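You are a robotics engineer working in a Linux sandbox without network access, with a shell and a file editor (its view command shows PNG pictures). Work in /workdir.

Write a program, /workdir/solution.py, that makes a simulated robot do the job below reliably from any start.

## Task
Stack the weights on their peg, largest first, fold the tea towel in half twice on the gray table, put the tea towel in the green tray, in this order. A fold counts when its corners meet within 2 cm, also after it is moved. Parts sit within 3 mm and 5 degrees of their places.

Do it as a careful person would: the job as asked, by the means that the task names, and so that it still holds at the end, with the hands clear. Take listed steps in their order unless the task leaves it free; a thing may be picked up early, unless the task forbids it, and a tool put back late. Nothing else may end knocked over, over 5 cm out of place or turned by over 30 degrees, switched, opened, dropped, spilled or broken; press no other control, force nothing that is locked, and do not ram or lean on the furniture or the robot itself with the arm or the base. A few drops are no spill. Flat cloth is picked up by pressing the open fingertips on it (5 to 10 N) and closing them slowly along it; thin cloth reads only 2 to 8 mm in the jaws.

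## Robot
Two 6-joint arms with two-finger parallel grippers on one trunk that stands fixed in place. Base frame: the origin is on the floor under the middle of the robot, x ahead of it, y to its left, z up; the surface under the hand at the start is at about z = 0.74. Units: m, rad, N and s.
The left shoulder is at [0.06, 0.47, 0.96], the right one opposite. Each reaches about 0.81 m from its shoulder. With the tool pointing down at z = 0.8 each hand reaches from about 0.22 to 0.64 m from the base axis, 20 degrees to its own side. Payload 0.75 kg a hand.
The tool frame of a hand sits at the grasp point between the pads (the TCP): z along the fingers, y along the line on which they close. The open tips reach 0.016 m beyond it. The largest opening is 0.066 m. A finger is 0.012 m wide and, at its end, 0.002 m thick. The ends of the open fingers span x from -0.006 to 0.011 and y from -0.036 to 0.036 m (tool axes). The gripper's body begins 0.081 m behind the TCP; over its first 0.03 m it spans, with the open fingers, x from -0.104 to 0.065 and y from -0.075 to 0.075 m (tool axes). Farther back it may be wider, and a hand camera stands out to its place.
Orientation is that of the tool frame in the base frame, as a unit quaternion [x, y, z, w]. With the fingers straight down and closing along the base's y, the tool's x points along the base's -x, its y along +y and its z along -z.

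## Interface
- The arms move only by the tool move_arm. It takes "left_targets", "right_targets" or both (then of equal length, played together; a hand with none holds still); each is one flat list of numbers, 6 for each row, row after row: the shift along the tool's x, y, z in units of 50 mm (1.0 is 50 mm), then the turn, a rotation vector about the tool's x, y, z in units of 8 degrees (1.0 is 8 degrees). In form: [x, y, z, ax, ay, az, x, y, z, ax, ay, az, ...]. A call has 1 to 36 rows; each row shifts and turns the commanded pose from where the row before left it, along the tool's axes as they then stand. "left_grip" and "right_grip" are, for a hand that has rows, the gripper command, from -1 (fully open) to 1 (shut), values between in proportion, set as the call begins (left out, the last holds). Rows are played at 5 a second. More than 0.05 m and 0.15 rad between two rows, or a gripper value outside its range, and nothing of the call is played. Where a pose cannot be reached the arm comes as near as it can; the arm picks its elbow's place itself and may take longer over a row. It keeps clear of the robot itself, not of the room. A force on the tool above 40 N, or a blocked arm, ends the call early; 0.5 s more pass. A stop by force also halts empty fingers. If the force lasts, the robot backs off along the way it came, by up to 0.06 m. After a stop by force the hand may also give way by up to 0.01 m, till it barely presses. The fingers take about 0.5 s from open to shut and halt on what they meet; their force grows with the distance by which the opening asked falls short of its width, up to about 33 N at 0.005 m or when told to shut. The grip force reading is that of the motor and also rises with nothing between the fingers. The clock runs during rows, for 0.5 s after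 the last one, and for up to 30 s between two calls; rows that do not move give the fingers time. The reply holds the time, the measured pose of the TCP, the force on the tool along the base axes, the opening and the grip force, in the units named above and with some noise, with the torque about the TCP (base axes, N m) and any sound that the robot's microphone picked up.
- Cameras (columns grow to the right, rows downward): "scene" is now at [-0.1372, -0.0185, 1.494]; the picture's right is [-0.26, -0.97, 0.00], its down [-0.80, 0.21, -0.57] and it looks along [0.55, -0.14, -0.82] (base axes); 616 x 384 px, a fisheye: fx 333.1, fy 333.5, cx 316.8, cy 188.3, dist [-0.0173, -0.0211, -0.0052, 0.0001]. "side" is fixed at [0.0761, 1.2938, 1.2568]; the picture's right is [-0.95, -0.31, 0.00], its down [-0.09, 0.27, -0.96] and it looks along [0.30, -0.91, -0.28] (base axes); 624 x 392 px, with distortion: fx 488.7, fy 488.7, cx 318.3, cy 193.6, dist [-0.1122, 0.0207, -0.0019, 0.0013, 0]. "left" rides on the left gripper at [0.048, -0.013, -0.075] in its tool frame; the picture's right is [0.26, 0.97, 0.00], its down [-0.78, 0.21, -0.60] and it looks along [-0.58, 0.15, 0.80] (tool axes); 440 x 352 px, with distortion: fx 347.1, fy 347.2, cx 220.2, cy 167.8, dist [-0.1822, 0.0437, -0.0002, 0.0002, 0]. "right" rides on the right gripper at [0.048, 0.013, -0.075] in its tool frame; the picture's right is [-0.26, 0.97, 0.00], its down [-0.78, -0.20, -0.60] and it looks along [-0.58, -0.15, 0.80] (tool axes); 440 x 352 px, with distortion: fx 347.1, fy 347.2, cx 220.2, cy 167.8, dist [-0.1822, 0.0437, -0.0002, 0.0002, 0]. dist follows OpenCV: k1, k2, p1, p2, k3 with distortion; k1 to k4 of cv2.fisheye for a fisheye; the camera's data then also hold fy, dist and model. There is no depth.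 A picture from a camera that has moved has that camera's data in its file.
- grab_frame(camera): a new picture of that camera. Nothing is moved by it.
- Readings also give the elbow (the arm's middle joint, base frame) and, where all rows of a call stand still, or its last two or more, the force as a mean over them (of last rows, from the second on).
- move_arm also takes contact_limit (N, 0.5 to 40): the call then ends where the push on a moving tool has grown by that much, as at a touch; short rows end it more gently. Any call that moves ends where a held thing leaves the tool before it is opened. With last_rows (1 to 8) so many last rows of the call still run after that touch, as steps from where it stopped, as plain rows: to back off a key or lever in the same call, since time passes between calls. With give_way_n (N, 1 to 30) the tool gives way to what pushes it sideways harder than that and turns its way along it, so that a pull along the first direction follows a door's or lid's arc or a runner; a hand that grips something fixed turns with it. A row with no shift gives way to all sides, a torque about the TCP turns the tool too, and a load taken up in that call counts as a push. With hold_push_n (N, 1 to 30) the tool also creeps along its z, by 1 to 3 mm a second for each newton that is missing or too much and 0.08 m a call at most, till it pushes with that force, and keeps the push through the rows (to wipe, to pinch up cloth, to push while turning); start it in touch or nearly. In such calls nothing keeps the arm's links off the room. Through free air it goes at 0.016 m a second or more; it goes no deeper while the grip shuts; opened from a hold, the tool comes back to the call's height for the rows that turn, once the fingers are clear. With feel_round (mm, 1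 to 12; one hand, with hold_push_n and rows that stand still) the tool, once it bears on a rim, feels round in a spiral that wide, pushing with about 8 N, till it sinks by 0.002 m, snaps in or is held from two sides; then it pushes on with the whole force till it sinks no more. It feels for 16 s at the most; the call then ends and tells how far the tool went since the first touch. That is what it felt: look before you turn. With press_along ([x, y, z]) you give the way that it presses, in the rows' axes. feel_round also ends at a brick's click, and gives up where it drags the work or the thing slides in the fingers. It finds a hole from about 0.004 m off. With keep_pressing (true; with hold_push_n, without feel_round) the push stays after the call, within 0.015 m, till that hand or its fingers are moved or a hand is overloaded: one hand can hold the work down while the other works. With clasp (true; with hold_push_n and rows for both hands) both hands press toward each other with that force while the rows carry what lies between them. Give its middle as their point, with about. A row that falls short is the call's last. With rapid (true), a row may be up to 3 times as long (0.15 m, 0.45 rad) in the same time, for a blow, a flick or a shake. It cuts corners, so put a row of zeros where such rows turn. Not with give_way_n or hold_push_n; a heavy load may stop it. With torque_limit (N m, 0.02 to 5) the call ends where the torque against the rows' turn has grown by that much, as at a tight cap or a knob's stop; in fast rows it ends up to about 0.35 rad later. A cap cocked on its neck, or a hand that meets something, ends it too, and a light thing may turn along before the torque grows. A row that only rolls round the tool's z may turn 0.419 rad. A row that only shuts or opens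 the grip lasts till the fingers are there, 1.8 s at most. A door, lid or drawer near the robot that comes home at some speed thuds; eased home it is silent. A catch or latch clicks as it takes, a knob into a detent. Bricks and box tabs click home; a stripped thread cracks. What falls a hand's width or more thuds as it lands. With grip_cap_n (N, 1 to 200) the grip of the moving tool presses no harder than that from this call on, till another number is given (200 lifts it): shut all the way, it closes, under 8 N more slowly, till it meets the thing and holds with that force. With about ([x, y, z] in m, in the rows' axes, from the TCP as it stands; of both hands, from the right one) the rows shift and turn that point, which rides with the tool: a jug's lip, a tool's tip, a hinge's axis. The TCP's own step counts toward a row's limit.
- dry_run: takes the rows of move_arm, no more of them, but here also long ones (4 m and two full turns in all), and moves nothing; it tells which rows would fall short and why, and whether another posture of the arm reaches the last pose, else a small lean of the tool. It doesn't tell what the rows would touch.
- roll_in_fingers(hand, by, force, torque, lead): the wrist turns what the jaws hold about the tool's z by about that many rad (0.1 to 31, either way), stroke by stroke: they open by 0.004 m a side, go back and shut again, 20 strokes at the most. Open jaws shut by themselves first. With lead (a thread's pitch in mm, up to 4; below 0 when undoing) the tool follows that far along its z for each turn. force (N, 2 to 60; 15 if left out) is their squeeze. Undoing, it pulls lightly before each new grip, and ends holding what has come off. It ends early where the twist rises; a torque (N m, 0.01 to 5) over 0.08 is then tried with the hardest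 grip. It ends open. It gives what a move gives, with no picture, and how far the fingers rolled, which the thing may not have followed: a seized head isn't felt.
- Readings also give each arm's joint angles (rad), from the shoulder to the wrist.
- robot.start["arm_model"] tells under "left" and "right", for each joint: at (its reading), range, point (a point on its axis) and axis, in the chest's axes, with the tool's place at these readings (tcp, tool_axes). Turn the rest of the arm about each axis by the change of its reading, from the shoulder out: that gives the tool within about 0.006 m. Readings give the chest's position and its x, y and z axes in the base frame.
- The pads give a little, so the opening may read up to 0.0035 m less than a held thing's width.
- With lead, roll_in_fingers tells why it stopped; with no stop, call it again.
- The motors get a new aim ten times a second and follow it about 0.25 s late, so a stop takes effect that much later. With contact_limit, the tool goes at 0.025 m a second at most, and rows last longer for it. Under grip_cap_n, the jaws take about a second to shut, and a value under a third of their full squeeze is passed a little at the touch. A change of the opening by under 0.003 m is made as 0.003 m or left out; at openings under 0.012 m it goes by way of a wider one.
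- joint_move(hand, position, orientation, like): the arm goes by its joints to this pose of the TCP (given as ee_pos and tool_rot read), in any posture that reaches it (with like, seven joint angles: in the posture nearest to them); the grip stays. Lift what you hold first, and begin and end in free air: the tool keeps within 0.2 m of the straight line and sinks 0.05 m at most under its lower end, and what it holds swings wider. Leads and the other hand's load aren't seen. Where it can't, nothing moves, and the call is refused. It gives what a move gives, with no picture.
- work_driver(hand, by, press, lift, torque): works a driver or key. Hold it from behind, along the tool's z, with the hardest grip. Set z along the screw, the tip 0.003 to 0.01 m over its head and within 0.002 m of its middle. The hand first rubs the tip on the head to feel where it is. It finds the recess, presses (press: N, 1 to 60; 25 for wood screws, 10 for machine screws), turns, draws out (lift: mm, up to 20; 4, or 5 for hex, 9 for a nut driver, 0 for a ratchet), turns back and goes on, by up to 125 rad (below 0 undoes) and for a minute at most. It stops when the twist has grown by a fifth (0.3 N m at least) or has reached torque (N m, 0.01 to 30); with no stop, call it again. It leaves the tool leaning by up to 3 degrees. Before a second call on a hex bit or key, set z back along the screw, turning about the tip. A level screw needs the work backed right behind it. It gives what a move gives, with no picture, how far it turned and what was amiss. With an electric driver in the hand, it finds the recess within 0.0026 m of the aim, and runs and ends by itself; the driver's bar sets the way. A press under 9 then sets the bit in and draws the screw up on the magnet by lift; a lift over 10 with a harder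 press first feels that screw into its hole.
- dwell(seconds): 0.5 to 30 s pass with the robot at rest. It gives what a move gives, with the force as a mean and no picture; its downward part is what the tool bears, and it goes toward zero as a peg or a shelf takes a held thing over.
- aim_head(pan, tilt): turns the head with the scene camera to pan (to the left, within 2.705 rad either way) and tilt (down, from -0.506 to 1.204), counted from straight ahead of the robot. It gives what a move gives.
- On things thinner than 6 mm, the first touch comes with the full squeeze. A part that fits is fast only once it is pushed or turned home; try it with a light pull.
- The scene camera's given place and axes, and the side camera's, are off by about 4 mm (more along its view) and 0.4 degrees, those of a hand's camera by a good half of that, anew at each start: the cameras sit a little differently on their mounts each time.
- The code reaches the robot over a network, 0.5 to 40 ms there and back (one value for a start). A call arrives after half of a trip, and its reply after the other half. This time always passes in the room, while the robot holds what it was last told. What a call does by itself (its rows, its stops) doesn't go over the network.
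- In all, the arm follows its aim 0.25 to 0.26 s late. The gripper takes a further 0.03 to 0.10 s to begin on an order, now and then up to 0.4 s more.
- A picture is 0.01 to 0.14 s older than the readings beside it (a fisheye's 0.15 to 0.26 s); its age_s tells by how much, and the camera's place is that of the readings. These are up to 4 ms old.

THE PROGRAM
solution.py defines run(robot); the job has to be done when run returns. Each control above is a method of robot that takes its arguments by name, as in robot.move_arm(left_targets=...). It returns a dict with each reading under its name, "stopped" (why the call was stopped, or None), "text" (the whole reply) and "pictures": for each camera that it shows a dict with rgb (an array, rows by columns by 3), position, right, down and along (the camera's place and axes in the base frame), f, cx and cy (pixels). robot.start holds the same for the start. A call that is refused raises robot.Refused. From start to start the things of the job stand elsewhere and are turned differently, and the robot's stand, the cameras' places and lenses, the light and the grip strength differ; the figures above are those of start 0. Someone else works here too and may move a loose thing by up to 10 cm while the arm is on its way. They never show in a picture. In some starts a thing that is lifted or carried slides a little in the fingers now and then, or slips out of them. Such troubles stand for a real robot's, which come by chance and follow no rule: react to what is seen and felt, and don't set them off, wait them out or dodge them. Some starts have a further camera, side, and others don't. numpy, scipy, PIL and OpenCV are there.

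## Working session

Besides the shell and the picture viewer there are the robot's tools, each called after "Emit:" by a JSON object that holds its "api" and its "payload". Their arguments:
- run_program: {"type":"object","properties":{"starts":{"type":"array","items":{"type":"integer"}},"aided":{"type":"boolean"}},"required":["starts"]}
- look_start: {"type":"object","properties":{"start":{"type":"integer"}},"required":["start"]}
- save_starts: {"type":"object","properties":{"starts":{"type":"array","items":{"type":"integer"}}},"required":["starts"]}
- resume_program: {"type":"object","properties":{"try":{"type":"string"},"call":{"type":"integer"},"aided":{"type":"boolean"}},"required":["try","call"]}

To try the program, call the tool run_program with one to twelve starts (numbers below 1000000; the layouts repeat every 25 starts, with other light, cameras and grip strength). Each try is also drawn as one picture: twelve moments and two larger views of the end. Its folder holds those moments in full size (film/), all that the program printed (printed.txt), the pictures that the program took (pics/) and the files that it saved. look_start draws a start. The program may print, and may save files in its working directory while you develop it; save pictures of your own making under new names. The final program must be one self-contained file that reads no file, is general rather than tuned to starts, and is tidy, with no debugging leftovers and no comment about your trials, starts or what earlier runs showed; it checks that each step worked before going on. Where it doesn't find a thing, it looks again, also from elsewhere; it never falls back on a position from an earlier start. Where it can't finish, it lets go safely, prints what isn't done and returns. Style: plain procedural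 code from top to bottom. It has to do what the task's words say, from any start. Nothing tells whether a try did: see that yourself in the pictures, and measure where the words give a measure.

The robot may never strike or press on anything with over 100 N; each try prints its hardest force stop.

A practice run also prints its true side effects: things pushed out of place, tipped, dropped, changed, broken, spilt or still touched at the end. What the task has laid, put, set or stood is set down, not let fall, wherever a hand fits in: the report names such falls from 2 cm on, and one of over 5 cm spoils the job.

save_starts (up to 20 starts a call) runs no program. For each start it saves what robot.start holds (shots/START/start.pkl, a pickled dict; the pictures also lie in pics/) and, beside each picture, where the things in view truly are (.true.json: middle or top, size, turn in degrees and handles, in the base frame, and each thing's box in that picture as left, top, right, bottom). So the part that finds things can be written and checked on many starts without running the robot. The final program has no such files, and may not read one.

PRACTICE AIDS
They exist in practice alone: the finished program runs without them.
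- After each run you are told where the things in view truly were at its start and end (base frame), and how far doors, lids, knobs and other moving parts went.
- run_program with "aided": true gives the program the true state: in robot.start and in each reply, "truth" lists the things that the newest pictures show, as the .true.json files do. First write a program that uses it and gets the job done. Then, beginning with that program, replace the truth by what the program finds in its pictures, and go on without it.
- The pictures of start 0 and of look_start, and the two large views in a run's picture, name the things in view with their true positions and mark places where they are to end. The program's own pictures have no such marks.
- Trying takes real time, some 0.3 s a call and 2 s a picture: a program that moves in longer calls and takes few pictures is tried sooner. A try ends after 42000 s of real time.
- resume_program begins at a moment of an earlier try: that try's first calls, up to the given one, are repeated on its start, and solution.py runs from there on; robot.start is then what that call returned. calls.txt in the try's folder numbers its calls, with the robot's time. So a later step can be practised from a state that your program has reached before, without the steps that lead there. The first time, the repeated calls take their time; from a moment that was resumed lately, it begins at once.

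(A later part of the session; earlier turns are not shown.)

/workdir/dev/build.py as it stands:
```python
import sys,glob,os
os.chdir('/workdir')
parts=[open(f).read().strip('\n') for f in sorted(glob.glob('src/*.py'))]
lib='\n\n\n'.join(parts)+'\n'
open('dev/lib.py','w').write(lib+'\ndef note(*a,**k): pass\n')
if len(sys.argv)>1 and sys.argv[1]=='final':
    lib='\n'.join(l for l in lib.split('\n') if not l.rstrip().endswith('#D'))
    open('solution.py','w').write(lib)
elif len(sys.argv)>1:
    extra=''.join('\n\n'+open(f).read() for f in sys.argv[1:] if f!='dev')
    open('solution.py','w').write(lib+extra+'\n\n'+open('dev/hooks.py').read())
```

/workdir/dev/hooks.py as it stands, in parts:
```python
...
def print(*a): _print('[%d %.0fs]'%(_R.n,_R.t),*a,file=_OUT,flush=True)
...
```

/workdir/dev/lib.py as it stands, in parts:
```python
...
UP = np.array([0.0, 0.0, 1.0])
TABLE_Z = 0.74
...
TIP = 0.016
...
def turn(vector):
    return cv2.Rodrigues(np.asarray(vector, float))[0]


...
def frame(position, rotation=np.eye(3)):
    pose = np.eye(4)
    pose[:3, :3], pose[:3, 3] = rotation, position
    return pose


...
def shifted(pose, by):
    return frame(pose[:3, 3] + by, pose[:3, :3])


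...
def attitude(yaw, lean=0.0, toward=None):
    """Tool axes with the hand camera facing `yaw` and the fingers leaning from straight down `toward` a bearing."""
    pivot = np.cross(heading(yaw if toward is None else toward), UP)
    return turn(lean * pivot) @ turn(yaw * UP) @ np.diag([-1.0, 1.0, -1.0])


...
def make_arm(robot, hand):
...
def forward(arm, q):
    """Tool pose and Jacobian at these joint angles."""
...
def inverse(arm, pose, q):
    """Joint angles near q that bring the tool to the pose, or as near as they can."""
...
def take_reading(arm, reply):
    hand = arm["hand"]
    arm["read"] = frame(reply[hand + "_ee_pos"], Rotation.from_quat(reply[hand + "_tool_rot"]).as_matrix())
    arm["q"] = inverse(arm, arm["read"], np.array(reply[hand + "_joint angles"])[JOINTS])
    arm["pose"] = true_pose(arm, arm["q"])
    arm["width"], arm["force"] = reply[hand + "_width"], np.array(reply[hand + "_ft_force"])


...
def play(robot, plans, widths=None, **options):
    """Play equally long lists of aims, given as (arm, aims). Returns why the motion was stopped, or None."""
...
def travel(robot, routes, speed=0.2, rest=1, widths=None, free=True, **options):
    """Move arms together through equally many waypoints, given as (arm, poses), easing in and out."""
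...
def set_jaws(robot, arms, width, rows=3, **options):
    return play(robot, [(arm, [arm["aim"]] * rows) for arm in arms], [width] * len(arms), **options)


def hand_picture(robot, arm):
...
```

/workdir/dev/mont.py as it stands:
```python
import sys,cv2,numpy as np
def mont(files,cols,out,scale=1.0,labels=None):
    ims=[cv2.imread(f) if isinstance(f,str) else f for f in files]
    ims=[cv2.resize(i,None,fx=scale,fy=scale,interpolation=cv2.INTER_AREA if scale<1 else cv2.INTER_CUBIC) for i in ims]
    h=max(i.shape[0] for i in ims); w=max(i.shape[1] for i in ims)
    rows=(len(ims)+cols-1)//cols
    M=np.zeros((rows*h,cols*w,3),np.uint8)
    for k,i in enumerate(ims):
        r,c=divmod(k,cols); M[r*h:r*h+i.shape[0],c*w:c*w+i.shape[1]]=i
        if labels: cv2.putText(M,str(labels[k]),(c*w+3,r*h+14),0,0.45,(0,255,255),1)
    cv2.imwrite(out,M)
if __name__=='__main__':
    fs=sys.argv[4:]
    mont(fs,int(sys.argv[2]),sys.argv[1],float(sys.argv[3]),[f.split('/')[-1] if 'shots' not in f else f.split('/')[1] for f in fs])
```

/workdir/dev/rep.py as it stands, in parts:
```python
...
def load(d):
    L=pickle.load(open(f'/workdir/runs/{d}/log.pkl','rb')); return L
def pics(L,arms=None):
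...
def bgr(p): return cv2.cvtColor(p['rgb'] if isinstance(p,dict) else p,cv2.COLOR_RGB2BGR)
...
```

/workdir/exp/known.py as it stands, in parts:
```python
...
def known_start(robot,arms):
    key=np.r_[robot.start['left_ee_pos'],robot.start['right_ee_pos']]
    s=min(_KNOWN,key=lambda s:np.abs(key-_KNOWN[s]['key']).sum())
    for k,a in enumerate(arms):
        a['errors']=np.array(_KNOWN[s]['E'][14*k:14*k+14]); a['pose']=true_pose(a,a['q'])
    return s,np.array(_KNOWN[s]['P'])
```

View /workdir/view/c1_side.png

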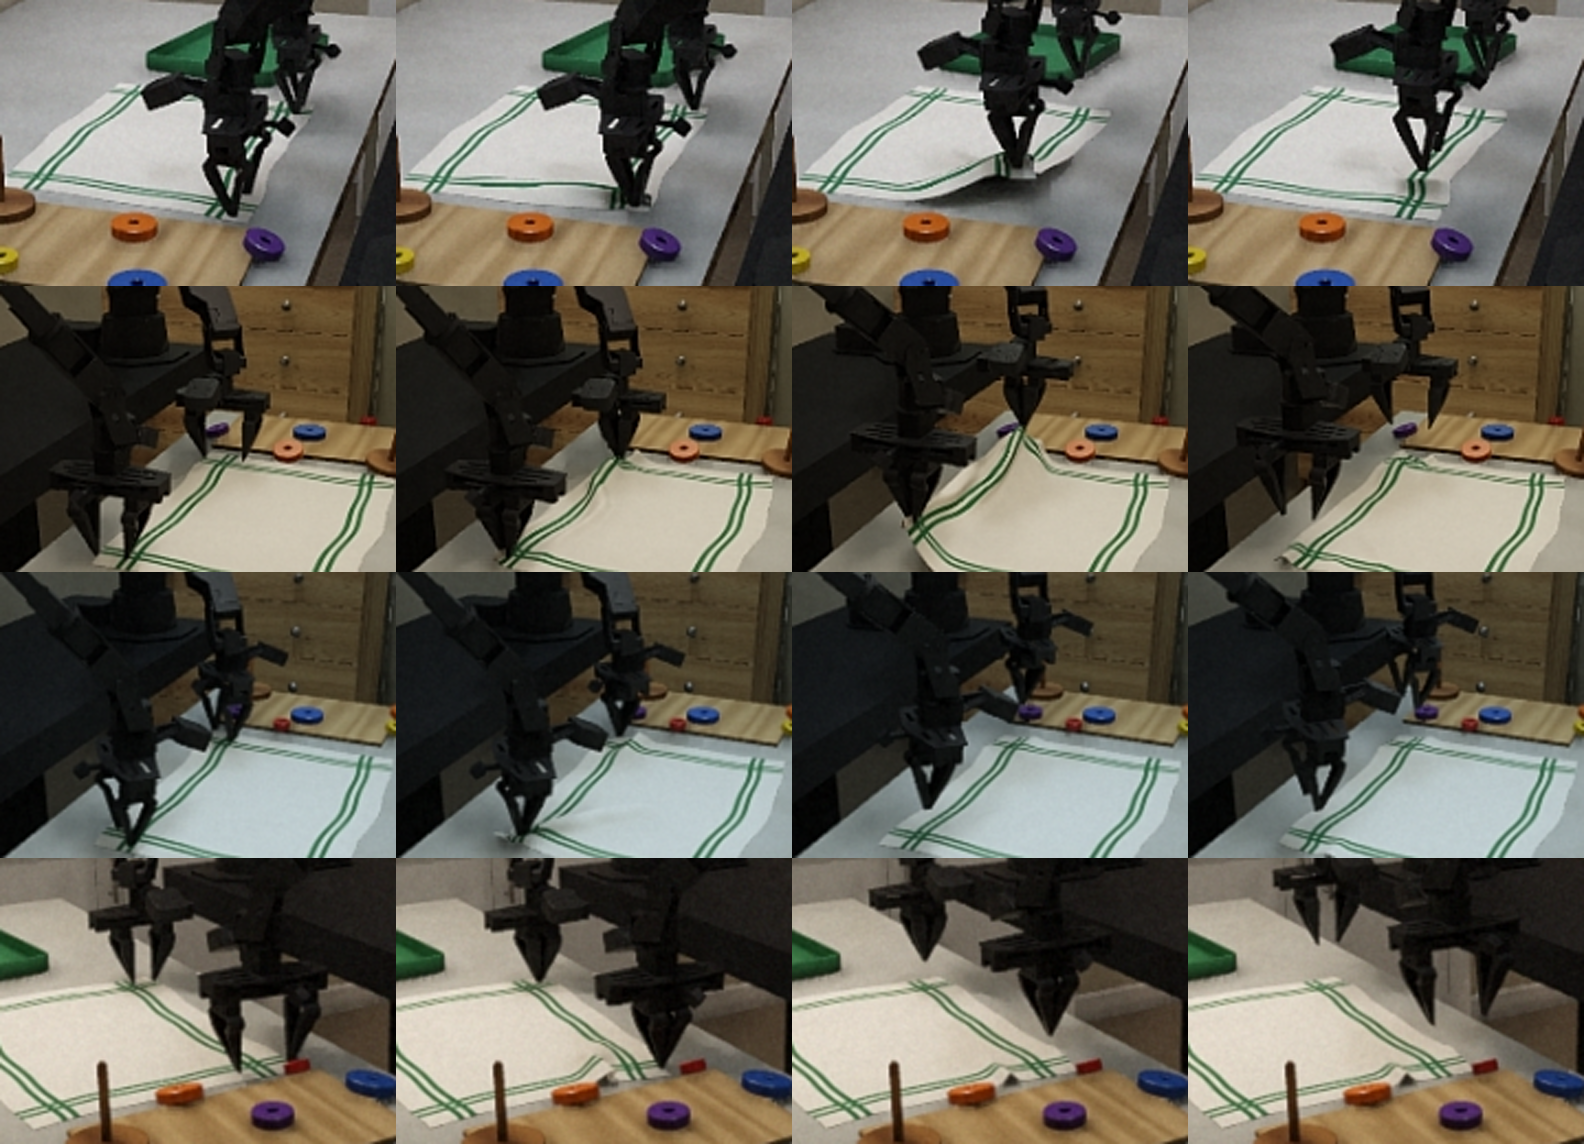

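```bash
cd /workdir
python3 - <<'E'
import sys,glob; sys.path.insert(0,'dev')
from rep import *
ER=pickle.load(open('dev/cal007.pkl','rb'))
for s in (0,10,9,5):
    L=load(f'008_start{s}'); arms,P=pics(L)
    for k,a in enumerate(arms):
        a['errors']=ER[s][0][14*k:14*k+14]; print(s,a['hand'])
        M=[(kw,r) for n,kw,r in L[1:] if n=='move_arm']
        i0=[i for i,(kw,r) in enumerate(M) if 'hold_push_n' in kw][0]
        for kw,r in M[i0-1:i0+2]:
            take_reading(a,r); R=a['pose'][:3,:3]
            print('   y.z %.2f deg  x.z %.2f  z %.1f'%(np.degrees(R[2,1]),np.degrees(R[2,0]),(a['pose'][2,3]-.756)*1e3),'ydir',R[:2,1].round(1),'tq tool',(np.array(r[a['hand']+'_ft_torque'])@R).round(2),'F',(a['force']@R).round(1))
E
```

```text
0 left
   y.z 0.17 deg  x.z 0.13  z 7.9 ydir [0. 1.] tq tool [-0.12  0.03  0.03] F [-0.4  0.5 -2. ]
   y.z 0.04 deg  x.z 0.15  z 2.7 ydir [0. 1.] tq tool [ 0.15 -0.08 -0.02] F [-0.5 -2.2 -5.3]
   y.z -0.09 deg  x.z -0.08  z 2.6 ydir [0. 1.] tq tool [-0.01  0.04  0.03] F [-0.9  0.4 -7.2]
0 right
   y.z 0.06 deg  x.z 0.02  z 6.9 ydir [0. 1.] tq tool [-0.04 -0.02  0.01] F [ 0.5 -0.5 -1.6]
   y.z 0.19 deg  x.z -0.09  z 3.1 ydir [0. 1.] tq tool [ 0.01 -0.04 -0.03] F [-1.8  0.2 -5.9]
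   y.z 0.19 deg  x.z 0.03  z 2.9 ydir [-0.  1.] tq tool [-0.05 -0.06 -0.02] F [ 1.3 -0.2 -7.3]
10 left
   y.z 0.36 deg  x.z -0.10  z 6.0 ydir [ 1. -0.] tq tool [ 0.11  0.07 -0.03] F [-2.3  2.9  0.9]
   y.z 1.43 deg  x.z -1.13  z 1.2 ydir [ 1. -0.] tq tool [0.37 0.06 0.04] F [  1.9  -2.5 -10.7]
   y.z 1.51 deg  x.z -1.21  z 0.4 ydir [ 1. -0.] tq tool [-0.04  0.02  0.02] F [ 2.1 -1.5 -8.1]
10 right
   y.z -0.06 deg  x.z 0.09  z 7.7 ydir [-1.  0.] tq tool [-0.07  0.06  0.01] F [-0.1 -0.4 -0.9]
   y.z -0.32 deg  x.z -0.14  z 2.1 ydir [-1. -0.] tq tool [ 0.06 -0.1   0.02] F [ 0.1 -1.3 -4.6]
   y.z -0.24 deg  x.z 0.11  z 1.8 ydir [-1. -0.] tq tool [0.01 0.   0.01] F [ 1.5  1.8 -7.2]
9 left
   y.z -0.93 deg  x.z -0.07  z 9.2 ydir [-0.7  0.7] tq tool [-0.09 -0.01  0.  ] F [ 1.  -3.3  1.7]
   y.z -2.82 deg  x.z -0.21  z 0.2 ydir [-0.7  0.7] tq tool [-0.44  0.08 -0.  ] F [  0.7   3.2 -10.6]
   y.z -3.08 deg  x.z -0.23  z -1.4 ydir [-0.7  0.7] tq tool [ 0.02  0.05 -0.01] F [ 0.3  2.7 -7.6]
9 right
   y.z 0.10 deg  x.z 0.03  z 6.5 ydir [-0.7  0.7] tq tool [-0.02 -0.04  0.02] F [ 0.8 -0.6 -1.5]
   y.z 0.09 deg  x.z 0.02  z 5.6 ydir [-0.7  0.7] tq tool [-0.01 -0.02 -0.  ] F [-1.   0.4 -5.6]
   y.z 0.09 deg  x.z 0.02  z 5.6 ydir [-0.7  0.7] tq tool [ 0.04 -0.05  0.04] F [ 3.   0.4 -7.3]
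5 left
   y.z 0.42 deg  x.z 0.22  z 8.8 ydir [ 1. -0.] tq tool [-0.01 -0.02  0.01] F [-1.7  0.9  3.2]
   y.z 2.29 deg  x.z -1.64  z 3.6 ydir [ 1. -0.] tq tool [0.49 0.16 0.02] F [  2.3  -4.  -13.4]
   y.z 2.22 deg  x.z -1.71  z 2.0 ydir [ 1. -0.] tq tool [0.   0.07 0.01] F [-0.9 -0.5 -7.2]
5 right
   y.z 0.42 deg  x.z 0.04  z 8.0 ydir [-1.  0.] tq tool [-0.07  0.07  0.02] F [ 0.5  0.  -2.3]
   y.z 0.07 deg  x.z -0.26  z 2.8 ydir [-1.  0.] tq tool [ 0.08 -0.01  0.05] F [-0.7 -1.  -4.7]
   y.z -0.16 deg  x.z -0.19  z 2.7 ydir [-1. -0.] tq tool [-0.02  0.04  0.01] F [ 1.5  1.4 -7.4]
```

```bash
cd /workdir && cat > dev/t_k.py <<'E'
import sys,glob; sys.path.insert(0,'dev')
from rep import *
for d in sys.argv[1:]:
    L=load(d); arms=[make_arm(types.SimpleNamespace(start=L[0][2]),h) for h in('left','right')]
    for a in arms:
        h=a['hand']; X=[];Y=[];Q=[]
        for n,kw,r in L[1:]:
            if n!='move_arm' or h+'_targets' not in kw: continue
            if 'hold_push_n' in kw: break
            for row in np.reshape(kw[h+'_targets'],(-1,6)): a['aim']=a['aim']@frame(row[:3]*.05,turn(row[3:]*np.radians(8)))
            take_reading(a,r)
            if r['stopped'] or any('reach' in k for k in r): a['aim']=a['read']; continue
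            J=forward(a,a['q'])[1]; tau=-J.T@np.r_[r[h+'_ft_force'],r[h+'_ft_torque']]
            X.append(inverse(a,a['aim'],a['q'])-a['q']); Y.append(tau); Q.append(a['q'])
        X=np.array(X);Y=np.array(Y);Q=np.array(Q)
        if len(X)<8: continue
        out=[]
        for j in range(6):
            A=np.c_[Y[:,j],np.ones(len(X))]
            if j in(1,2): A=np.c_[A,np.sin(Q[:,1]+.2),np.sin(Q[:,1]+Q[:,2])]
            c=np.linalg.lstsq(A,X[:,j],rcond=None)[0]; out.append('j%d K=%.0f sd tau %.2f res %.1f %s'%(j+1,1/c[0],Y[:,j].std(),(X[:,j]-A@c).std()*1e3,(c[1:]*1e3).round(0)))
        print(d,h,len(X)); print('  '+'\n  '.join(out))
E
python3 dev/t_k.py 006_start0 007_start0 007_start9
```

```text
006_start0 left 52
  j1 K=903 sd tau 0.27 res 2.7 [-1.]
  j2 K=-315 sd tau 0.62 res 5.8 [-17490.   -213.  17702.]
  j3 K=288 sd tau 1.45 res 5.4 [ 1598.   138. -1707.]
  j4 K=53 sd tau 0.12 res 3.7 [-4.]
  j5 K=-373 sd tau 1.19 res 4.0 [-8.]
  j6 K=10 sd tau 0.02 res 3.4 [-0.]
006_start0 right 52
  j1 K=-4996 sd tau 0.17 res 2.6 [1.]
  j2 K=-97 sd tau 0.24 res 3.6 [-2136.   -91.  2773.]
  j3 K=161 sd tau 1.12 res 2.3 [ 1. -3. -2.]
  j4 K=41 sd tau 0.10 res 3.4 [-12.]
  j5 K=-207 sd tau 0.59 res 2.7 [1.]
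  j6 K=36 sd tau 0.03 res 3.4 [10.]
007_start0 left 30
  j1 K=590 sd tau 0.27 res 3.0 [-0.]
  j2 K=-114 sd tau 0.47 res 13.7 [ 36.   0. -44.]
  j3 K=220 sd tau 1.29 res 4.0 [ 35.  20. -45.]
  j4 K=44 sd tau 0.09 res 6.3 [-1.]
  j5 K=-686 sd tau 0.81 res 4.0 [-4.]
  j6 K=10 sd tau 0.03 res 4.9 [3.]
007_start0 right 13
  j1 K=-143 sd tau 0.19 res 5.3 [5.]
  j2 K=-3420707 sd tau 0.54 res 17.0 [-30.   0.  29.]
  j3 K=187 sd tau 1.26 res 5.1 [-15.  19.   4.]
  j4 K=1050 sd tau 0.14 res 7.3 [-12.]
  j5 K=-329 sd tau 0.81 res 6.1 [-2.]
  j6 K=107 sd tau 0.02 res 7.2 [7.]
007_start9 left 30
  j1 K=-667 sd tau 0.30 res 3.7 [-2.]
  j2 K=-87 sd tau 0.45 res 14.5 [ 17.   3. -23.]
  j3 K=187 sd tau 1.20 res 4.9 [ 4.  2. -5.]
  j4 K=51 sd tau 0.09 res 5.3 [4.]
  j5 K=-448 sd tau 0.79 res 4.7 [0.]
  j6 K=130 sd tau 0.02 res 5.1 [-3.]
007_start9 right 13
  j1 K=-2353 sd tau 0.24 res 5.0 [4.]
  j2 K=-60 sd tau 0.47 res 15.4 [-18.   1.   9.]
  j3 K=285 sd tau 1.46 res 7.2 [ 57.  23. -78.]
  j4 K=448 sd tau 0.14 res 5.8 [-11.]
  j5 K=-537 sd tau 0.98 res 7.9 [3.]
  j6 K=8 sd tau 0.03 res 5.3 [7.]
```

```bash
cd /workdir && grep -A3 -E "^\[(14|18|24) " runs/008_start10/out.txt; d=runs/008_start10/pics; python3 - <<'E'
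import sys,glob; sys.path.insert(0,'dev')
from rep import *
d='runs/008_start10/pics/'
ims=[(255*(cv2.imread(d+f)[0:352,120:320]/255.)**.6).astype(np.uint8) for f in('014_left.png','018_left.png','015_right.png','019_right.png')]
mont(ims,4,'view/c1_z.png',2)
E
```

```text
[14 17s] [[ 32.  -4.   1.]
 [  8.   6.   1.]
 [-21.  -5.   0.]
 [-29.  -6.   0.]]
--
[18 19s] [[ 46.  -7.  59.]
 [ 26.   4.  52.]
 [-21.  -5.   0.]
 [-29.  -6.   0.]]
--
[24 25s] [[ -2.  -8.   2.]
 [ -7.   3.   2.]
 [-21.  -5.   0.]
 [-29.  -7.   0.]]
[24 25s] real 107 s, cpu 1 s
```

View /workdir/view/c1_z.png

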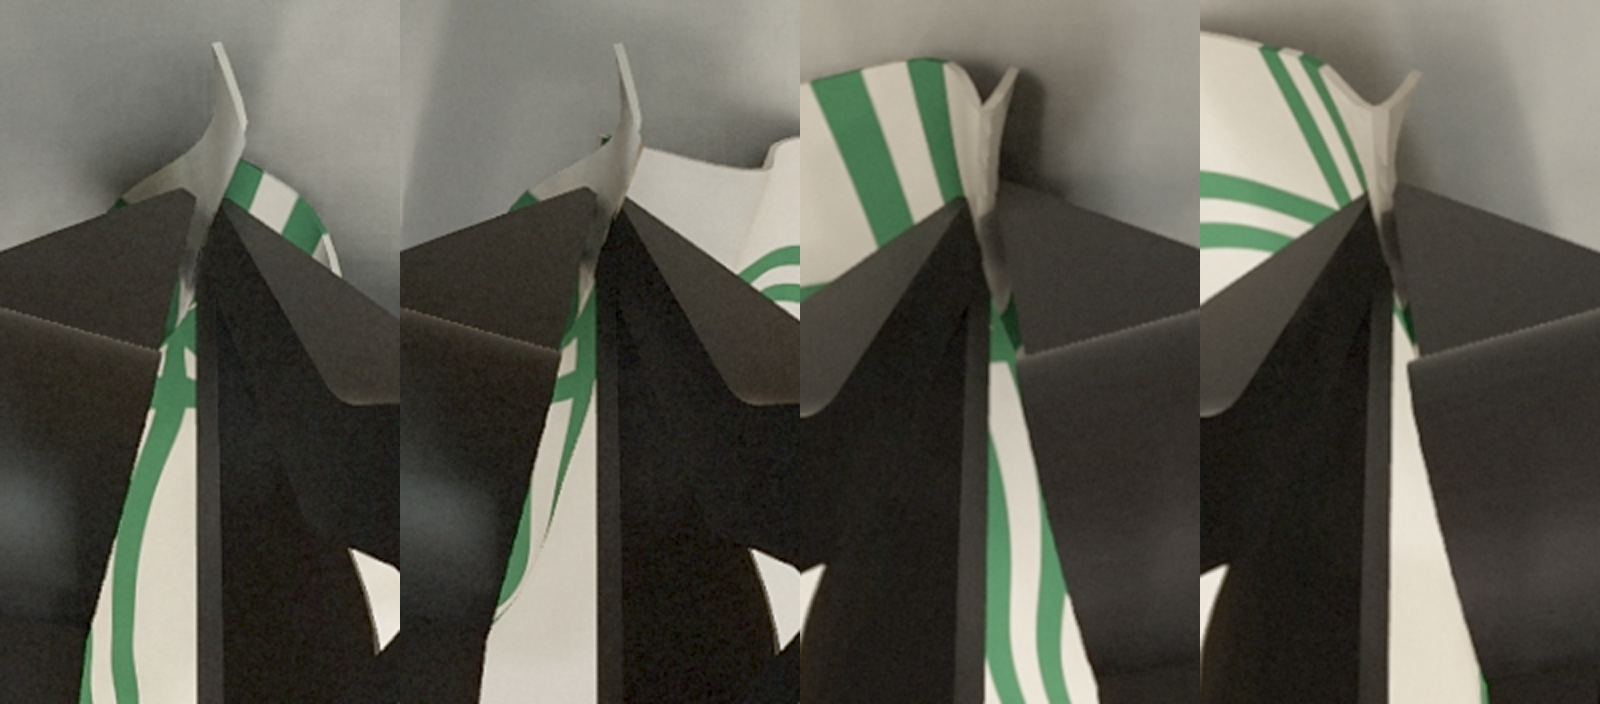

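```bash
cd /workdir && cat > exp/common.py <<'E'
STIFFNESS=np.array([43,110,220,50,37,10.])
def corners(robot): return np.array(robot.truth['tea towel']['own_corners'])
def st(a):
    R=a['pose'][:3,:3]
    return f"{a['hand'][0]} {((a['pose'][:3,3]-[0,0,TABLE_Z+TIP])*1000).round(1)} t{np.degrees(R[2,1]):.1f},{np.degrees(R[2,0]):.1f} w{a['width']*1000:.1f} F{a['force']} |"
def state(tag,robot,arms): print(tag,*[st(a) for a in arms])
def shots(robot,arms):
    for a in arms: hand_picture(robot,a)
    robot.grab_frame(camera='side')
def press(robot,arms,push):
    plans=[]
    for a in arms:
        q=inverse(a,a['aim'],a['q']); d=forward(a,a['q'])[1][:3].T@(-push*UP)/STIFFNESS
        plans.append((a,[forward(a,q+d*f)[0] for f in(.25,.5,.75,1)]))
    return play(robot,plans)
E
cat > exp/cloth2.py <<'E'
def run(robot):
    arms=[make_arm(robot,h) for h in('left','right')]
    s,SP=known_start(robot,arms)
    rng=np.random.default_rng(s)
    trials=[(w,t) for w in(.04,.055) for t in(-1.5,0,1.5,3,4.5)]
    rng.shuffle(trials)
    for n,(w,t) in enumerate(trials):
        C0=corners(robot); goals=[]; cap=(6,30)[s in(10,2)]; push=8
        for a,c,sd in zip(arms,C0[:2],(1,-1)):
            R=turn([0,-np.radians(t),0])@attitude(-sd*np.pi/2)
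            goals.append(frame(np.array([c[0]+w/2-.009,c[1]-sd*.028,TABLE_Z+.001])-TIP*R[:,2],R))
        if n==0: travel(robot,[(a,[shifted(g,UP*.1)]) for a,g in zip(arms,goals)],widths=[w,w])
        travel(robot,[(a,[shifted(g,UP*.025),shifted(g,UP*.004)]) for a,g in zip(arms,goals)],speed=.08,widths=[w,w])
        print('---- trial',n,'w',w,'tilt',t,'cap',cap)
        state('hover',robot,arms)
        press(robot,arms,push+2); state('press',robot,arms)
        for a in arms: hand_picture(robot,a)
        set_jaws(robot,arms,0,rows=1,grip_cap_n=cap); state('shut ',robot,arms)
        set_jaws(robot,arms,0,rows=2,grip_cap_n=200)
        for a in arms: hand_picture(robot,a)
        print('  moved',((corners(robot)-C0)*1000)[:,:2].round().tolist())
        travel(robot,[(a,[shifted(g,UP*.03-[w/2-.009,0,0])]) for a,g in zip(arms,goals)],speed=.08); state('lift ',robot,arms)
        print('RES',w,t,cap,*[round(a['width']*1e3,1) for a in arms])
        travel(robot,[(a,[shifted(g,UP*.012+[w/2-.009,0,0])]) for a,g in zip(arms,goals)],speed=.1)
        set_jaws(robot,arms,.066,rows=1)
        travel(robot,[(a,[shifted(g,UP*.04)]) for a,g in zip(arms,goals)],speed=.1)
        hand_picture(robot,arms[0])
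        print('  after',((corners(robot)-C0)*1000).round().tolist())
E
python3 dev/build.py exp/known.py exp/common.py exp/cloth2.py
```

```text
(no output)
```

Emit:
{"api": "run_program", "payload": {"starts": [0,10,9,2], "aided": true}}

```text
start 0: the program ran to its end; ended at 142 s after 131 calls; force stops 1, the hardest at 54 N; side effects: none; picture: runs/009_start0/film.png
truly, at the start (base frame, m): peg stand middle [0.592, 0.283, 0.795], turned -162.0 degrees; blue pattern weight middle [0.38, 0.424, 0.756], turned 70.0 degrees; orange pattern weight middle [0.428, 0.293, 0.756], turned 91.0 degrees; purple pattern weight middle [0.285, 0.287, 0.754], turned -162.0 degrees; yellow pattern weight middle [0.531, 0.411, 0.756], turned -64.0 degrees; red pattern weight middle [0.619, 0.416, 0.747], turned -62.0 degrees; tea towel middle [0.482, -0.017, 0.741], its own corners [[0.321, 0.213, 0.741], [0.322, -0.23, 0.741], [0.637, -0.24, 0.742], [0.637, 0.203, 0.741]], 100% lying open; gray table top [0.632, -0.18, 0.74], turned 90.0 degrees; linen tray top [0.487, -0.432, 0.744], turned -101.0 degrees; weights board middle [0.442, 0.338, 0.744], turned 91.0 degrees
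truly, at the end (base frame, m): peg stand middle [0.592, 0.283, 0.795], turned -162.0 degrees; blue pattern weight middle [0.38, 0.424, 0.756], turned 70.0 degrees; orange pattern weight middle [0.428, 0.293, 0.756], turned 91.0 degrees; purple pattern weight middle [0.285, 0.287, 0.754], turned -162.0 degrees; yellow pattern weight middle [0.531, 0.411, 0.756], turned -64.0 degrees; red pattern weight middle [0.619, 0.416, 0.747], turned -62.0 degrees; tea towel middle [0.471, -0.049, 0.747], its own corners [[0.509, 0.168, 0.76], [0.418, -0.233, 0.774], [0.452, -0.282, 0.743], [0.583, 0.131, 0.741]], 38% lying open; gray table top [0.632, -0.18, 0.74], turned 90.0 degrees; linen tray top [0.487, -0.432, 0.744], turned -101.0 degrees; weights board middle [0.442, 0.338, 0.744], turned 91.0 degrees; green tray middle [0.487, -0.432, 0.755], turned -101.0 degrees; foam pad middle [0.627, 0.175, 0.433], turned -90.0 degrees; foam pad middle [0.627, 0.09, 0.433], turned -90.0 degrees; foam pad middle [0.712, 0.175, 0.433], turned -90.0 degrees; spindle middle [0.787, 0.165, 0.474], turned -90.0 degrees; spindle middle [0.787, 0.205, 0.474], turned -90.0 degrees

start 10: the program ran to its end; ended at 136 s after 131 calls; force stops 1, the hardest at 40 N; side effects: tea towel is still touched; picture: runs/009_start10/film.png
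truly, at the start (base frame, m): peg stand middle [0.617, 0.24, 0.792], turned -57.0 degrees; blue pattern weight middle [0.453, 0.34, 0.756], turned 21.0 degrees; orange pattern weight middle [0.442, 0.24, 0.754], turned 91.0 degrees; purple pattern weight middle [0.294, 0.302, 0.754], turned 67.0 degrees; yellow pattern weight middle [0.615, 0.379, 0.752], turned -8.0 degrees; red pattern weight middle [0.538, 0.448, 0.753], turned -175.0 degrees; tea towel middle [0.471, -0.003, 0.741], its own corners [[0.309, 0.227, 0.741], [0.311, -0.217, 0.741], [0.627, -0.226, 0.742], [0.625, 0.217, 0.741]], 100% lying open; gray table top [0.632, -0.18, 0.74], turned 90.0 degrees; linen tray top [0.613, -0.431, 0.744], turned -102.0 degrees
truly, at the end (base frame, m): peg stand middle [0.616, 0.238, 0.792], turned -57.0 degrees; blue pattern weight middle [0.453, 0.34, 0.756], turned 21.0 degrees; orange pattern weight middle [0.442, 0.239, 0.754], turned 91.0 degrees; purple pattern weight middle [0.294, 0.302, 0.754], turned 67.0 degrees; yellow pattern weight middle [0.615, 0.379, 0.752], turned -8.0 degrees; red pattern weight middle [0.538, 0.448, 0.753], turned -175.0 degrees; tea towel middle [0.456, -0.013, 0.749], its own corners [[0.317, 0.144, 0.744], [0.502, -0.165, 0.748], [0.578, -0.2, 0.741], [0.456, 0.21, 0.741]], 47% lying open; gray table top [0.632, -0.18, 0.74], turned 90.0 degrees; linen tray top [0.613, -0.431, 0.744], turned -102.0 degrees; weights board middle [0.451, 0.343, 0.744], turned 92.0 degrees; green tray middle [0.613, -0.431, 0.755], turned -102.0 degrees

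start 9: the program ran to its end; ended at 141 s after 131 calls; force stops 0; side effects: none; picture: runs/009_start9/film.png
truly, at the start (base frame, m): peg stand middle [0.317, 0.406, 0.795], turned -172.0 degrees; blue pattern weight middle [0.456, 0.31, 0.756], turned -177.0 degrees; orange pattern weight middle [0.614, 0.393, 0.753], turned 12.0 degrees; purple pattern weight middle [0.338, 0.278, 0.756], turned -174.0 degrees; yellow pattern weight middle [0.613, 0.316, 0.753], turned -90.0 degrees; red pattern weight middle [0.427, 0.252, 0.756], turned -97.0 degrees; tea towel middle [0.479, -0.013, 0.741], its own corners [[0.314, 0.214, 0.741], [0.323, -0.229, 0.741], [0.638, -0.233, 0.742], [0.63, 0.209, 0.741]], 100% lying open; gray table top [0.632, -0.18, 0.74], turned 90.0 degrees; linen tray top [0.591, -0.407, 0.744], turned -66.0 degrees; weights board middle [0.452, 0.345, 0.744], turned 90.0 degrees
truly, at the end (base frame, m): peg stand middle [0.317, 0.406, 0.795], turned -172.0 degrees; blue pattern weight middle [0.456, 0.31, 0.756], turned -177.0 degrees; orange pattern weight middle [0.614, 0.393, 0.753], turned 12.0 degrees; purple pattern weight middle [0.338, 0.278, 0.756], turned -174.0 degrees; yellow pattern weight middle [0.613, 0.316, 0.753], turned -90.0 degrees; red pattern weight middle [0.427, 0.252, 0.756], turned -97.0 degrees; tea towel middle [0.523, -0.049, 0.748], its own corners [[0.536, 0.181, 0.745], [0.499, -0.219, 0.773], [0.524, -0.275, 0.754], [0.648, 0.133, 0.741]], 41% lying open; gray table top [0.632, -0.18, 0.74], turned 90.0 degrees; linen tray top [0.591, -0.407, 0.744], turned -66.0 degrees; weights board middle [0.452, 0.345, 0.744], turned 90.0 degrees; green tray middle [0.591, -0.407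, 0.755], turned -66.0 degrees

start 2: the program ran to its end; ended at 125 s after 131 calls; force stops 0; side effects: none; picture: runs/009_start2/film.png
truly, at the start (base frame, m): peg stand middle [0.672, 0.369, 0.793], turned 82.0 degrees; blue pattern weight middle [0.34, 0.391, 0.753], turned 134.0 degrees; orange pattern weight middle [0.497, 0.255, 0.756], turned -150.0 degrees; purple pattern weight middle [0.423, 0.314, 0.756], turned -87.0 degrees; yellow pattern weight middle [0.49, 0.383, 0.756], turned 88.0 degrees; red pattern weight middle [0.546, 0.4, 0.756], turned 56.0 degrees; tea towel middle [0.557, -0.019, 0.741], its own corners [[0.396, 0.211, 0.741], [0.397, -0.232, 0.741], [0.712, -0.242, 0.742], [0.712, 0.201, 0.741]], 100% lying open; gray table top [0.682, -0.18, 0.74], turned 90.0 degrees; linen tray top [0.644, -0.425, 0.744], turned -99.0 degrees; weights board middle [0.503, 0.338, 0.744], turned 88.0 degrees
truly, at the end (base frame, m): peg stand middle [0.672, 0.369, 0.793], turned 82.0 degrees; blue pattern weight middle [0.34, 0.391, 0.753], turned 134.0 degrees; orange pattern weight middle [0.497, 0.255, 0.756], turned -150.0 degrees; purple pattern weight middle [0.423, 0.314, 0.756], turned -87.0 degrees; yellow pattern weight middle [0.49, 0.383, 0.756], turned 88.0 degrees; red pattern weight middle [0.546, 0.4, 0.756], turned 56.0 degrees; tea towel middle [0.571, -0.031, 0.747], its own corners [[0.571, 0.204, 0.759], [0.59, -0.222, 0.761], [0.621, -0.249, 0.741], [0.578, 0.169, 0.741]], 28% lying open; gray table top [0.682, -0.18, 0.74], turned 90.0 degrees; linen tray top [0.644, -0.425, 0.744], turned -99.0 degrees; weights board middle [0.503, 0.338, 0.744], turned 88.0 degrees; green tray middle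 [0.644, -0.425, 0.755], turned -99.0 degrees; thread stand board middle [0.722, -0.18, 0.433], turned -90.0 degrees
```

```bash
cd /workdir; head -24 runs/009_start0/out.txt | cut -c1-170; for s in 0 10 9 2; do echo == $s; grep -E "RES|after|real" runs/009_start$s/out.txt | cut -d']' -f2- | paste - - | sed 's/\.0//g'; done
```

```text
[2 6s] ---- trial 0 w 0.04 tilt 4.5 cap 6
[2 6s] hover l [329.8 185.    4.9] t4.6,-0.0 w40.0 F[-0.1 -0.7  1.2] | r [ 332.7 -201.6    6.2] t-4.6,-0.4 w40.0 F[1.2 0.4 1.7] |
[3 7s] press l [329.4 186.3   2.8] t4.6,0.3 w39.6 F[ 1.4  0.3 25.2] | r [ 331.7 -203.3    2.9] t-4.2,0.0 w39.2 F[ 0.5  1.3 17.8] |
[6 13s] shut  l [322.4 185.5   1.8] t3.5,0.8 w24.1 F[-9.8  3.3 30. ] | r [ 325.6 -203.1    2. ] t-3.2,0.5 w25.5 F[-6.7  0.4 28.5] |
[7 14s]    [call 7 stopped: stopped in row 1 (left hand): the force on the tool passed its limit at 54 N (the readings are from after the stop); the commanded pose is now
[9 14s]   moved [[8.0, 0.0], [2.0, 5.0], [-22.0, 6.0], [-30.0, 5.0]]
[10 15s] lift  l [317.5 184.6  29.8] t3.7,-0.2 w18.1 F[ 4.  -2.7 -2.4] | r [ 319.  -207.6   25.1] t-3.2,1.1 w1.9 F[ 3.4  2.1 -2.3] |
[10 15s] RES 0.04 4.5 6 18.1 1.9
[14 19s]   after [[-30.0, -21.0, 0.0], [-10.0, -10.0, 2.0], [-19.0, -3.0, 0.0], [-36.0, -3.0, 0.0]]
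[15 21s] ---- trial 1 w 0.055 tilt 0 cap 6
[15 21s] hover l [309.2 164.4   5.7] t0.0,-0.1 w54.8 F[0.  1.5 1.3] | r [ 330.8 -211.1    5.7] t-0.2,0.0 w54.8 F[0.3 0.7 1.6] |
[16 22s] press l [308.5 165.    2.4] t0.0,0.2 w54.8 F[-1.5  3.2 18.5] | r [ 330.3 -212.4    2.7] t-0.1,0.1 w55.1 F[ 0.2 -0.1 16.8] |
[19 26s] shut  l [312.1 165.9   2.5] t0.2,0.2 w12.6 F[ 2.   1.1 15.7] | r [ 333.3 -214.     2.9] t-0.2,-0.1 w12.6 F[ 5.   0.7 19.3] |
[22 28s]   moved [[17.0, -8.0], [12.0, 4.0], [-14.0, 5.0], [-26.0, 4.0]]
[23 29s] lift  l [292.  163.6  31. ] t-0.0,0.2 w2.6 F[ 3.  -3.2 -2.5] | r [ 311.1 -213.6   29.7] t0.3,-0.2 w2.2 F[ 2.4  3.2 -2.7] |
[23 29s] RES 0.055 0 6 2.6 2.2
[27 33s]   after [[61.0, -6.0, 13.0], [8.0, 9.0, -2.0], [-37.0, 2.0, 0.0], [-50.0, 0.0, 0.0]]
[28 35s] ---- trial 2 w 0.04 tilt 1.5 cap 6
[28 35s] hover l [363.  157.8   6.7] t1.5,0.1 w40.0 F[-2.6  1.6  1.2] | r [ 331.9 -201.5    6.3] t-1.7,-0.1 w39.6 F[-0.4  0.3  1.4] |
[29 37s] press l [363.6 158.2   3.6] t1.5,0.1 w40.0 F[-2.8  0.4 18.9] | r [ 330.5 -203.     2. ] t-1.4,0.4 w40.0 F[ 0.1 -0.2 17.1] |
[32 41s] shut  l [361.3 155.9   3.1] t1.5,0.1 w1.9 F[-1.8  0.  25. ] | r [ 332.3 -204.2    2.2] t-1.6,0.4 w9.6 F[ 3.3  0.  19.5] |
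[35 43s]   moved [[4.0, -3.0], [-6.0, 11.0], [0.0, -2.0], [1.0, -1.0]]
[36 44s] lift  l [351.6 159.5  29.2] t1.3,0.1 w1.9 F[ 3.9 -3.5 -2.2] | r [ 317.6 -203.8   29.9] t-1.2,0.6 w2.6 F[ 3.   1.8 -1.8] |
[36 44s] RES 0.04 1.5 6 1.9 2.6
== 0
    [call 7 stopped: stopped in row 1 (left hand): the force on the tool passed its limit at 54 N (the readings are from after the stop); the commanded pose is now the measured one]	 RES 04 4.5 6 18.1 1.9
   after [[-30, -21, 0], [-10, -10, 2], [-19, -3, 0], [-36, -3, 0]]	 RES 055 0 6 2.6 2.2
   after [[61, -6, 13], [8, 9, -2], [-37, 2, 0], [-50, 0, 0]]	 RES 04 1.5 6 1.9 2.6
   after [[31, -4, -4], [-7, 14, 23], [1, -2, 0], [1, -1, 0]]	 RES 055 1.5 6 0 2.2
   after [[14, -15, 0], [33, -17, -18], [-59, -41, 0], [19, -43, 0]]	 RES 04 3 6 0 0
   after [[13, -1, 0], [12, -3, 1], [2, -1, 0], [8, -4, 0]]	 RES 055 -1.5 6 2.2 5.6
   after [[17, -4, 6], [35, 4, 8], [-33, 9, -1], [-32, -3, 0]]	 RES 055 4.5 6 2.2 3.7
   after [[27, -1, -3], [13, -7, 0], [-39, -8, 1], [18, -13, 0]]	 RES 04 -1.5 6 3 2.2
   after [[17, -1, 6], [-4, -2, 10], [-5, 5, 0], [16, -8, 0]]	 RES 055 3 6 3 3
   after [[20, 8, 0], [18, 4, 8], [4, -3, 0], [-3, 5, 0]]	 RES 04 0 6 5.6 1.9
   after [[18, 0, 1], [-2, 5, 1], [0, 0, 1], [5, -2, 0]]	 real 743 s, cpu 3 s
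== 10
 RES 04 0 30 2.2 2.2	   after [[-13, -6, 2], [54, 48, 12], [-33, -2, 0], [-30, -2, 0]]
 RES 04 3 30 6.8 0	   after [[-30, -7, -2], [7, 7, 0], [11, 27, -1], [-38, 25, 0]]
 RES 04 1.5 30 2 0	   after [[-26, -4, 0], [13, 2, 0], [15, 27, 1], [-32, 10, 0]]
 RES 04 4.5 30 2.2 0	   after [[-2, -3, 1], [7, 2, 0], [6, 16, 0], [-19, -3, 0]]
 RES 055 1.5 30 6.5 2.3	   after [[10, -14, -1], [31, 0, 9], [-32, -10, 0], [-19, -18, 0]]
 RES 055 4.5 30 2 2.5	   after [[-3, -10, 0], [29, 1, 7], [9, 2, 0], [0, 0, 0]]
 RES 055 -1.5 30 3.2 2.3	   after [[19, -3, 11], [16, 6, 3], [-1, -13, -1], [-1, 2, 0]]
 RES 055 0 30 2.3 3.2	   after [[20, -11, -7], [35, 6, 2], [-8, -6, 2], [-17, -5, 0]]
    [call 107 stopped: stopped in row 4 (right hand): the force on the tool passed its limit at 40 N (the readings are from after the stop); the commanded pose is now the measured one]	 RES 04 -1.5 30 2.7 3.4
   after [[3, -17, 0], [-10, -16, -18], [22, 8, 2], [-11, -5, 0]]	 RES 055 3 30 3.4 4.3
   after [[30, -8, -1], [9, -4, -8], [-38, -23, -4], [-2, -11, 0]]	 real 873 s, cpu 3 s
== 9
 RES 055 1.5 6 2.8 3.2	   after [[61, -6, 3], [5, 21, 26], [-65, -17, 0], [-35, -17, 0]]
 RES 04 1.5 6 0 1.8	   after [[6, -12, 0], [31, -6, -11], [-37, -26, 0], [2, -29, 0]]
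 RES 055 -1.5 6 1.8 4.4	   after [[28, -5, 3], [36, -4, 5], [-22, 9, 0], [-46, 3, 0]]
 RES 055 4.5 6 8 3.2	   after [[2, 1, 1], [41, 5, -2], [25, 7, 0], [-5, 10, 0]]
 RES 055 3 6 4 2	   after [[30, 4, 1], [21, 1, 7], [-25, -13, 0], [12, -12, 0]]
 RES 04 3 6 0 2.6	   after [[8, -2, -6], [1, -1, 0], [-1, -3, 0], [9, -7, 0]]
 RES 055 0 6 1.8 3.4	   after [[36, -9, -2], [23, 1, 4], [2, 0, 0], [30, -11, 0]]
 RES 04 4.5 6 2 3	   after [[12, 1, 5], [4, 1, 1], [-15, -2, -1], [16, -1, 0]]
 RES 04 -1.5 6 1.8 3	   after [[19, -6, -2], [12, -6, -3], [0, 2, 0], [9, -3, 0]]
 RES 04 0 6 2 3.6	   after [[20, 1, 1], [2, -2, 5], [24, 1, 13], [26, -9, 0]]
 real 792 s, cpu 3 s	
== 2
 RES 04 1.5 30 1.9 2.2	   after [[-26, -12, 5], [-28, 5, 0], [-32, -2, -1], [-32, -1, 0]]
 RES 04 -1.5 30 2.2 2.2	   after [[-24, 3, -5], [-26, 0, 1], [-29, -1, 1], [-28, -2, 0]]
 RES 055 1.5 30 2.2 1.9	   after [[72, 1, 9], [67, 6, 16], [-55, -7, 0], [-40, -7, 0]]
 RES 055 0 30 2.2 2.6	   after [[14, 5, -4], [19, -1, 5], [-41, 2, 0], [-46, -6, 0]]
 RES 055 4.5 30 3.2 3.8	   after [[21, 0, 10], [45, 5, 13], [-27, -12, -1], [7, -10, 0]]
 RES 055 -1.5 30 3.5 4.5	   after [[24, 1, 3], [32, 2, -15], [38, 24, 0], [-9, -5, 0]]
 RES 04 3 30 2.9 3.2	   after [[16, -1, 0], [16, 1, 3], [6, -15, 0], [-21, 9, 0]]
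 RES 04 4.5 30 2.9 3.2	   after [[22, -2, -1], [13, -1, 2], [11, 3, 2], [9, -3, 0]]
 RES 055 3 30 3.8 3.2	   after [[31, 1, -2], [38, 2, 0], [26, 6, -2], [21, -5, 0]]
 RES 04 0 30 3.5 3.2	   after [[25, -3, 3], [17, -9, -5], [12, -5, 0], [5, -2, 0]]
 real 662 s, cpu 3 s	
```

```bash
cd /workdir && python3 - <<'E'
import sys,glob; sys.path.insert(0,'dev')
from rep import *
ims=[];lab=[]
for s in (0,10,9,2):
    L=load(f'009_start{s}'); arms,P=pics(L)
    R=[l.split('RES')[1].strip() for l in open(f'runs/009_start{s}/out.txt') if 'RES' in l]
    for n in (0,1):
        p=P[5*n:5*n+5]
        for k in (0,2,1,3,4): ims.append(bgr(p[k])[:260]); lab.append(f'{s}/{n} {R[n]}' if k==0 else '')
mont(ims,5,'view/c2.png',.7,lab)
E
```

```text
(no output)
```

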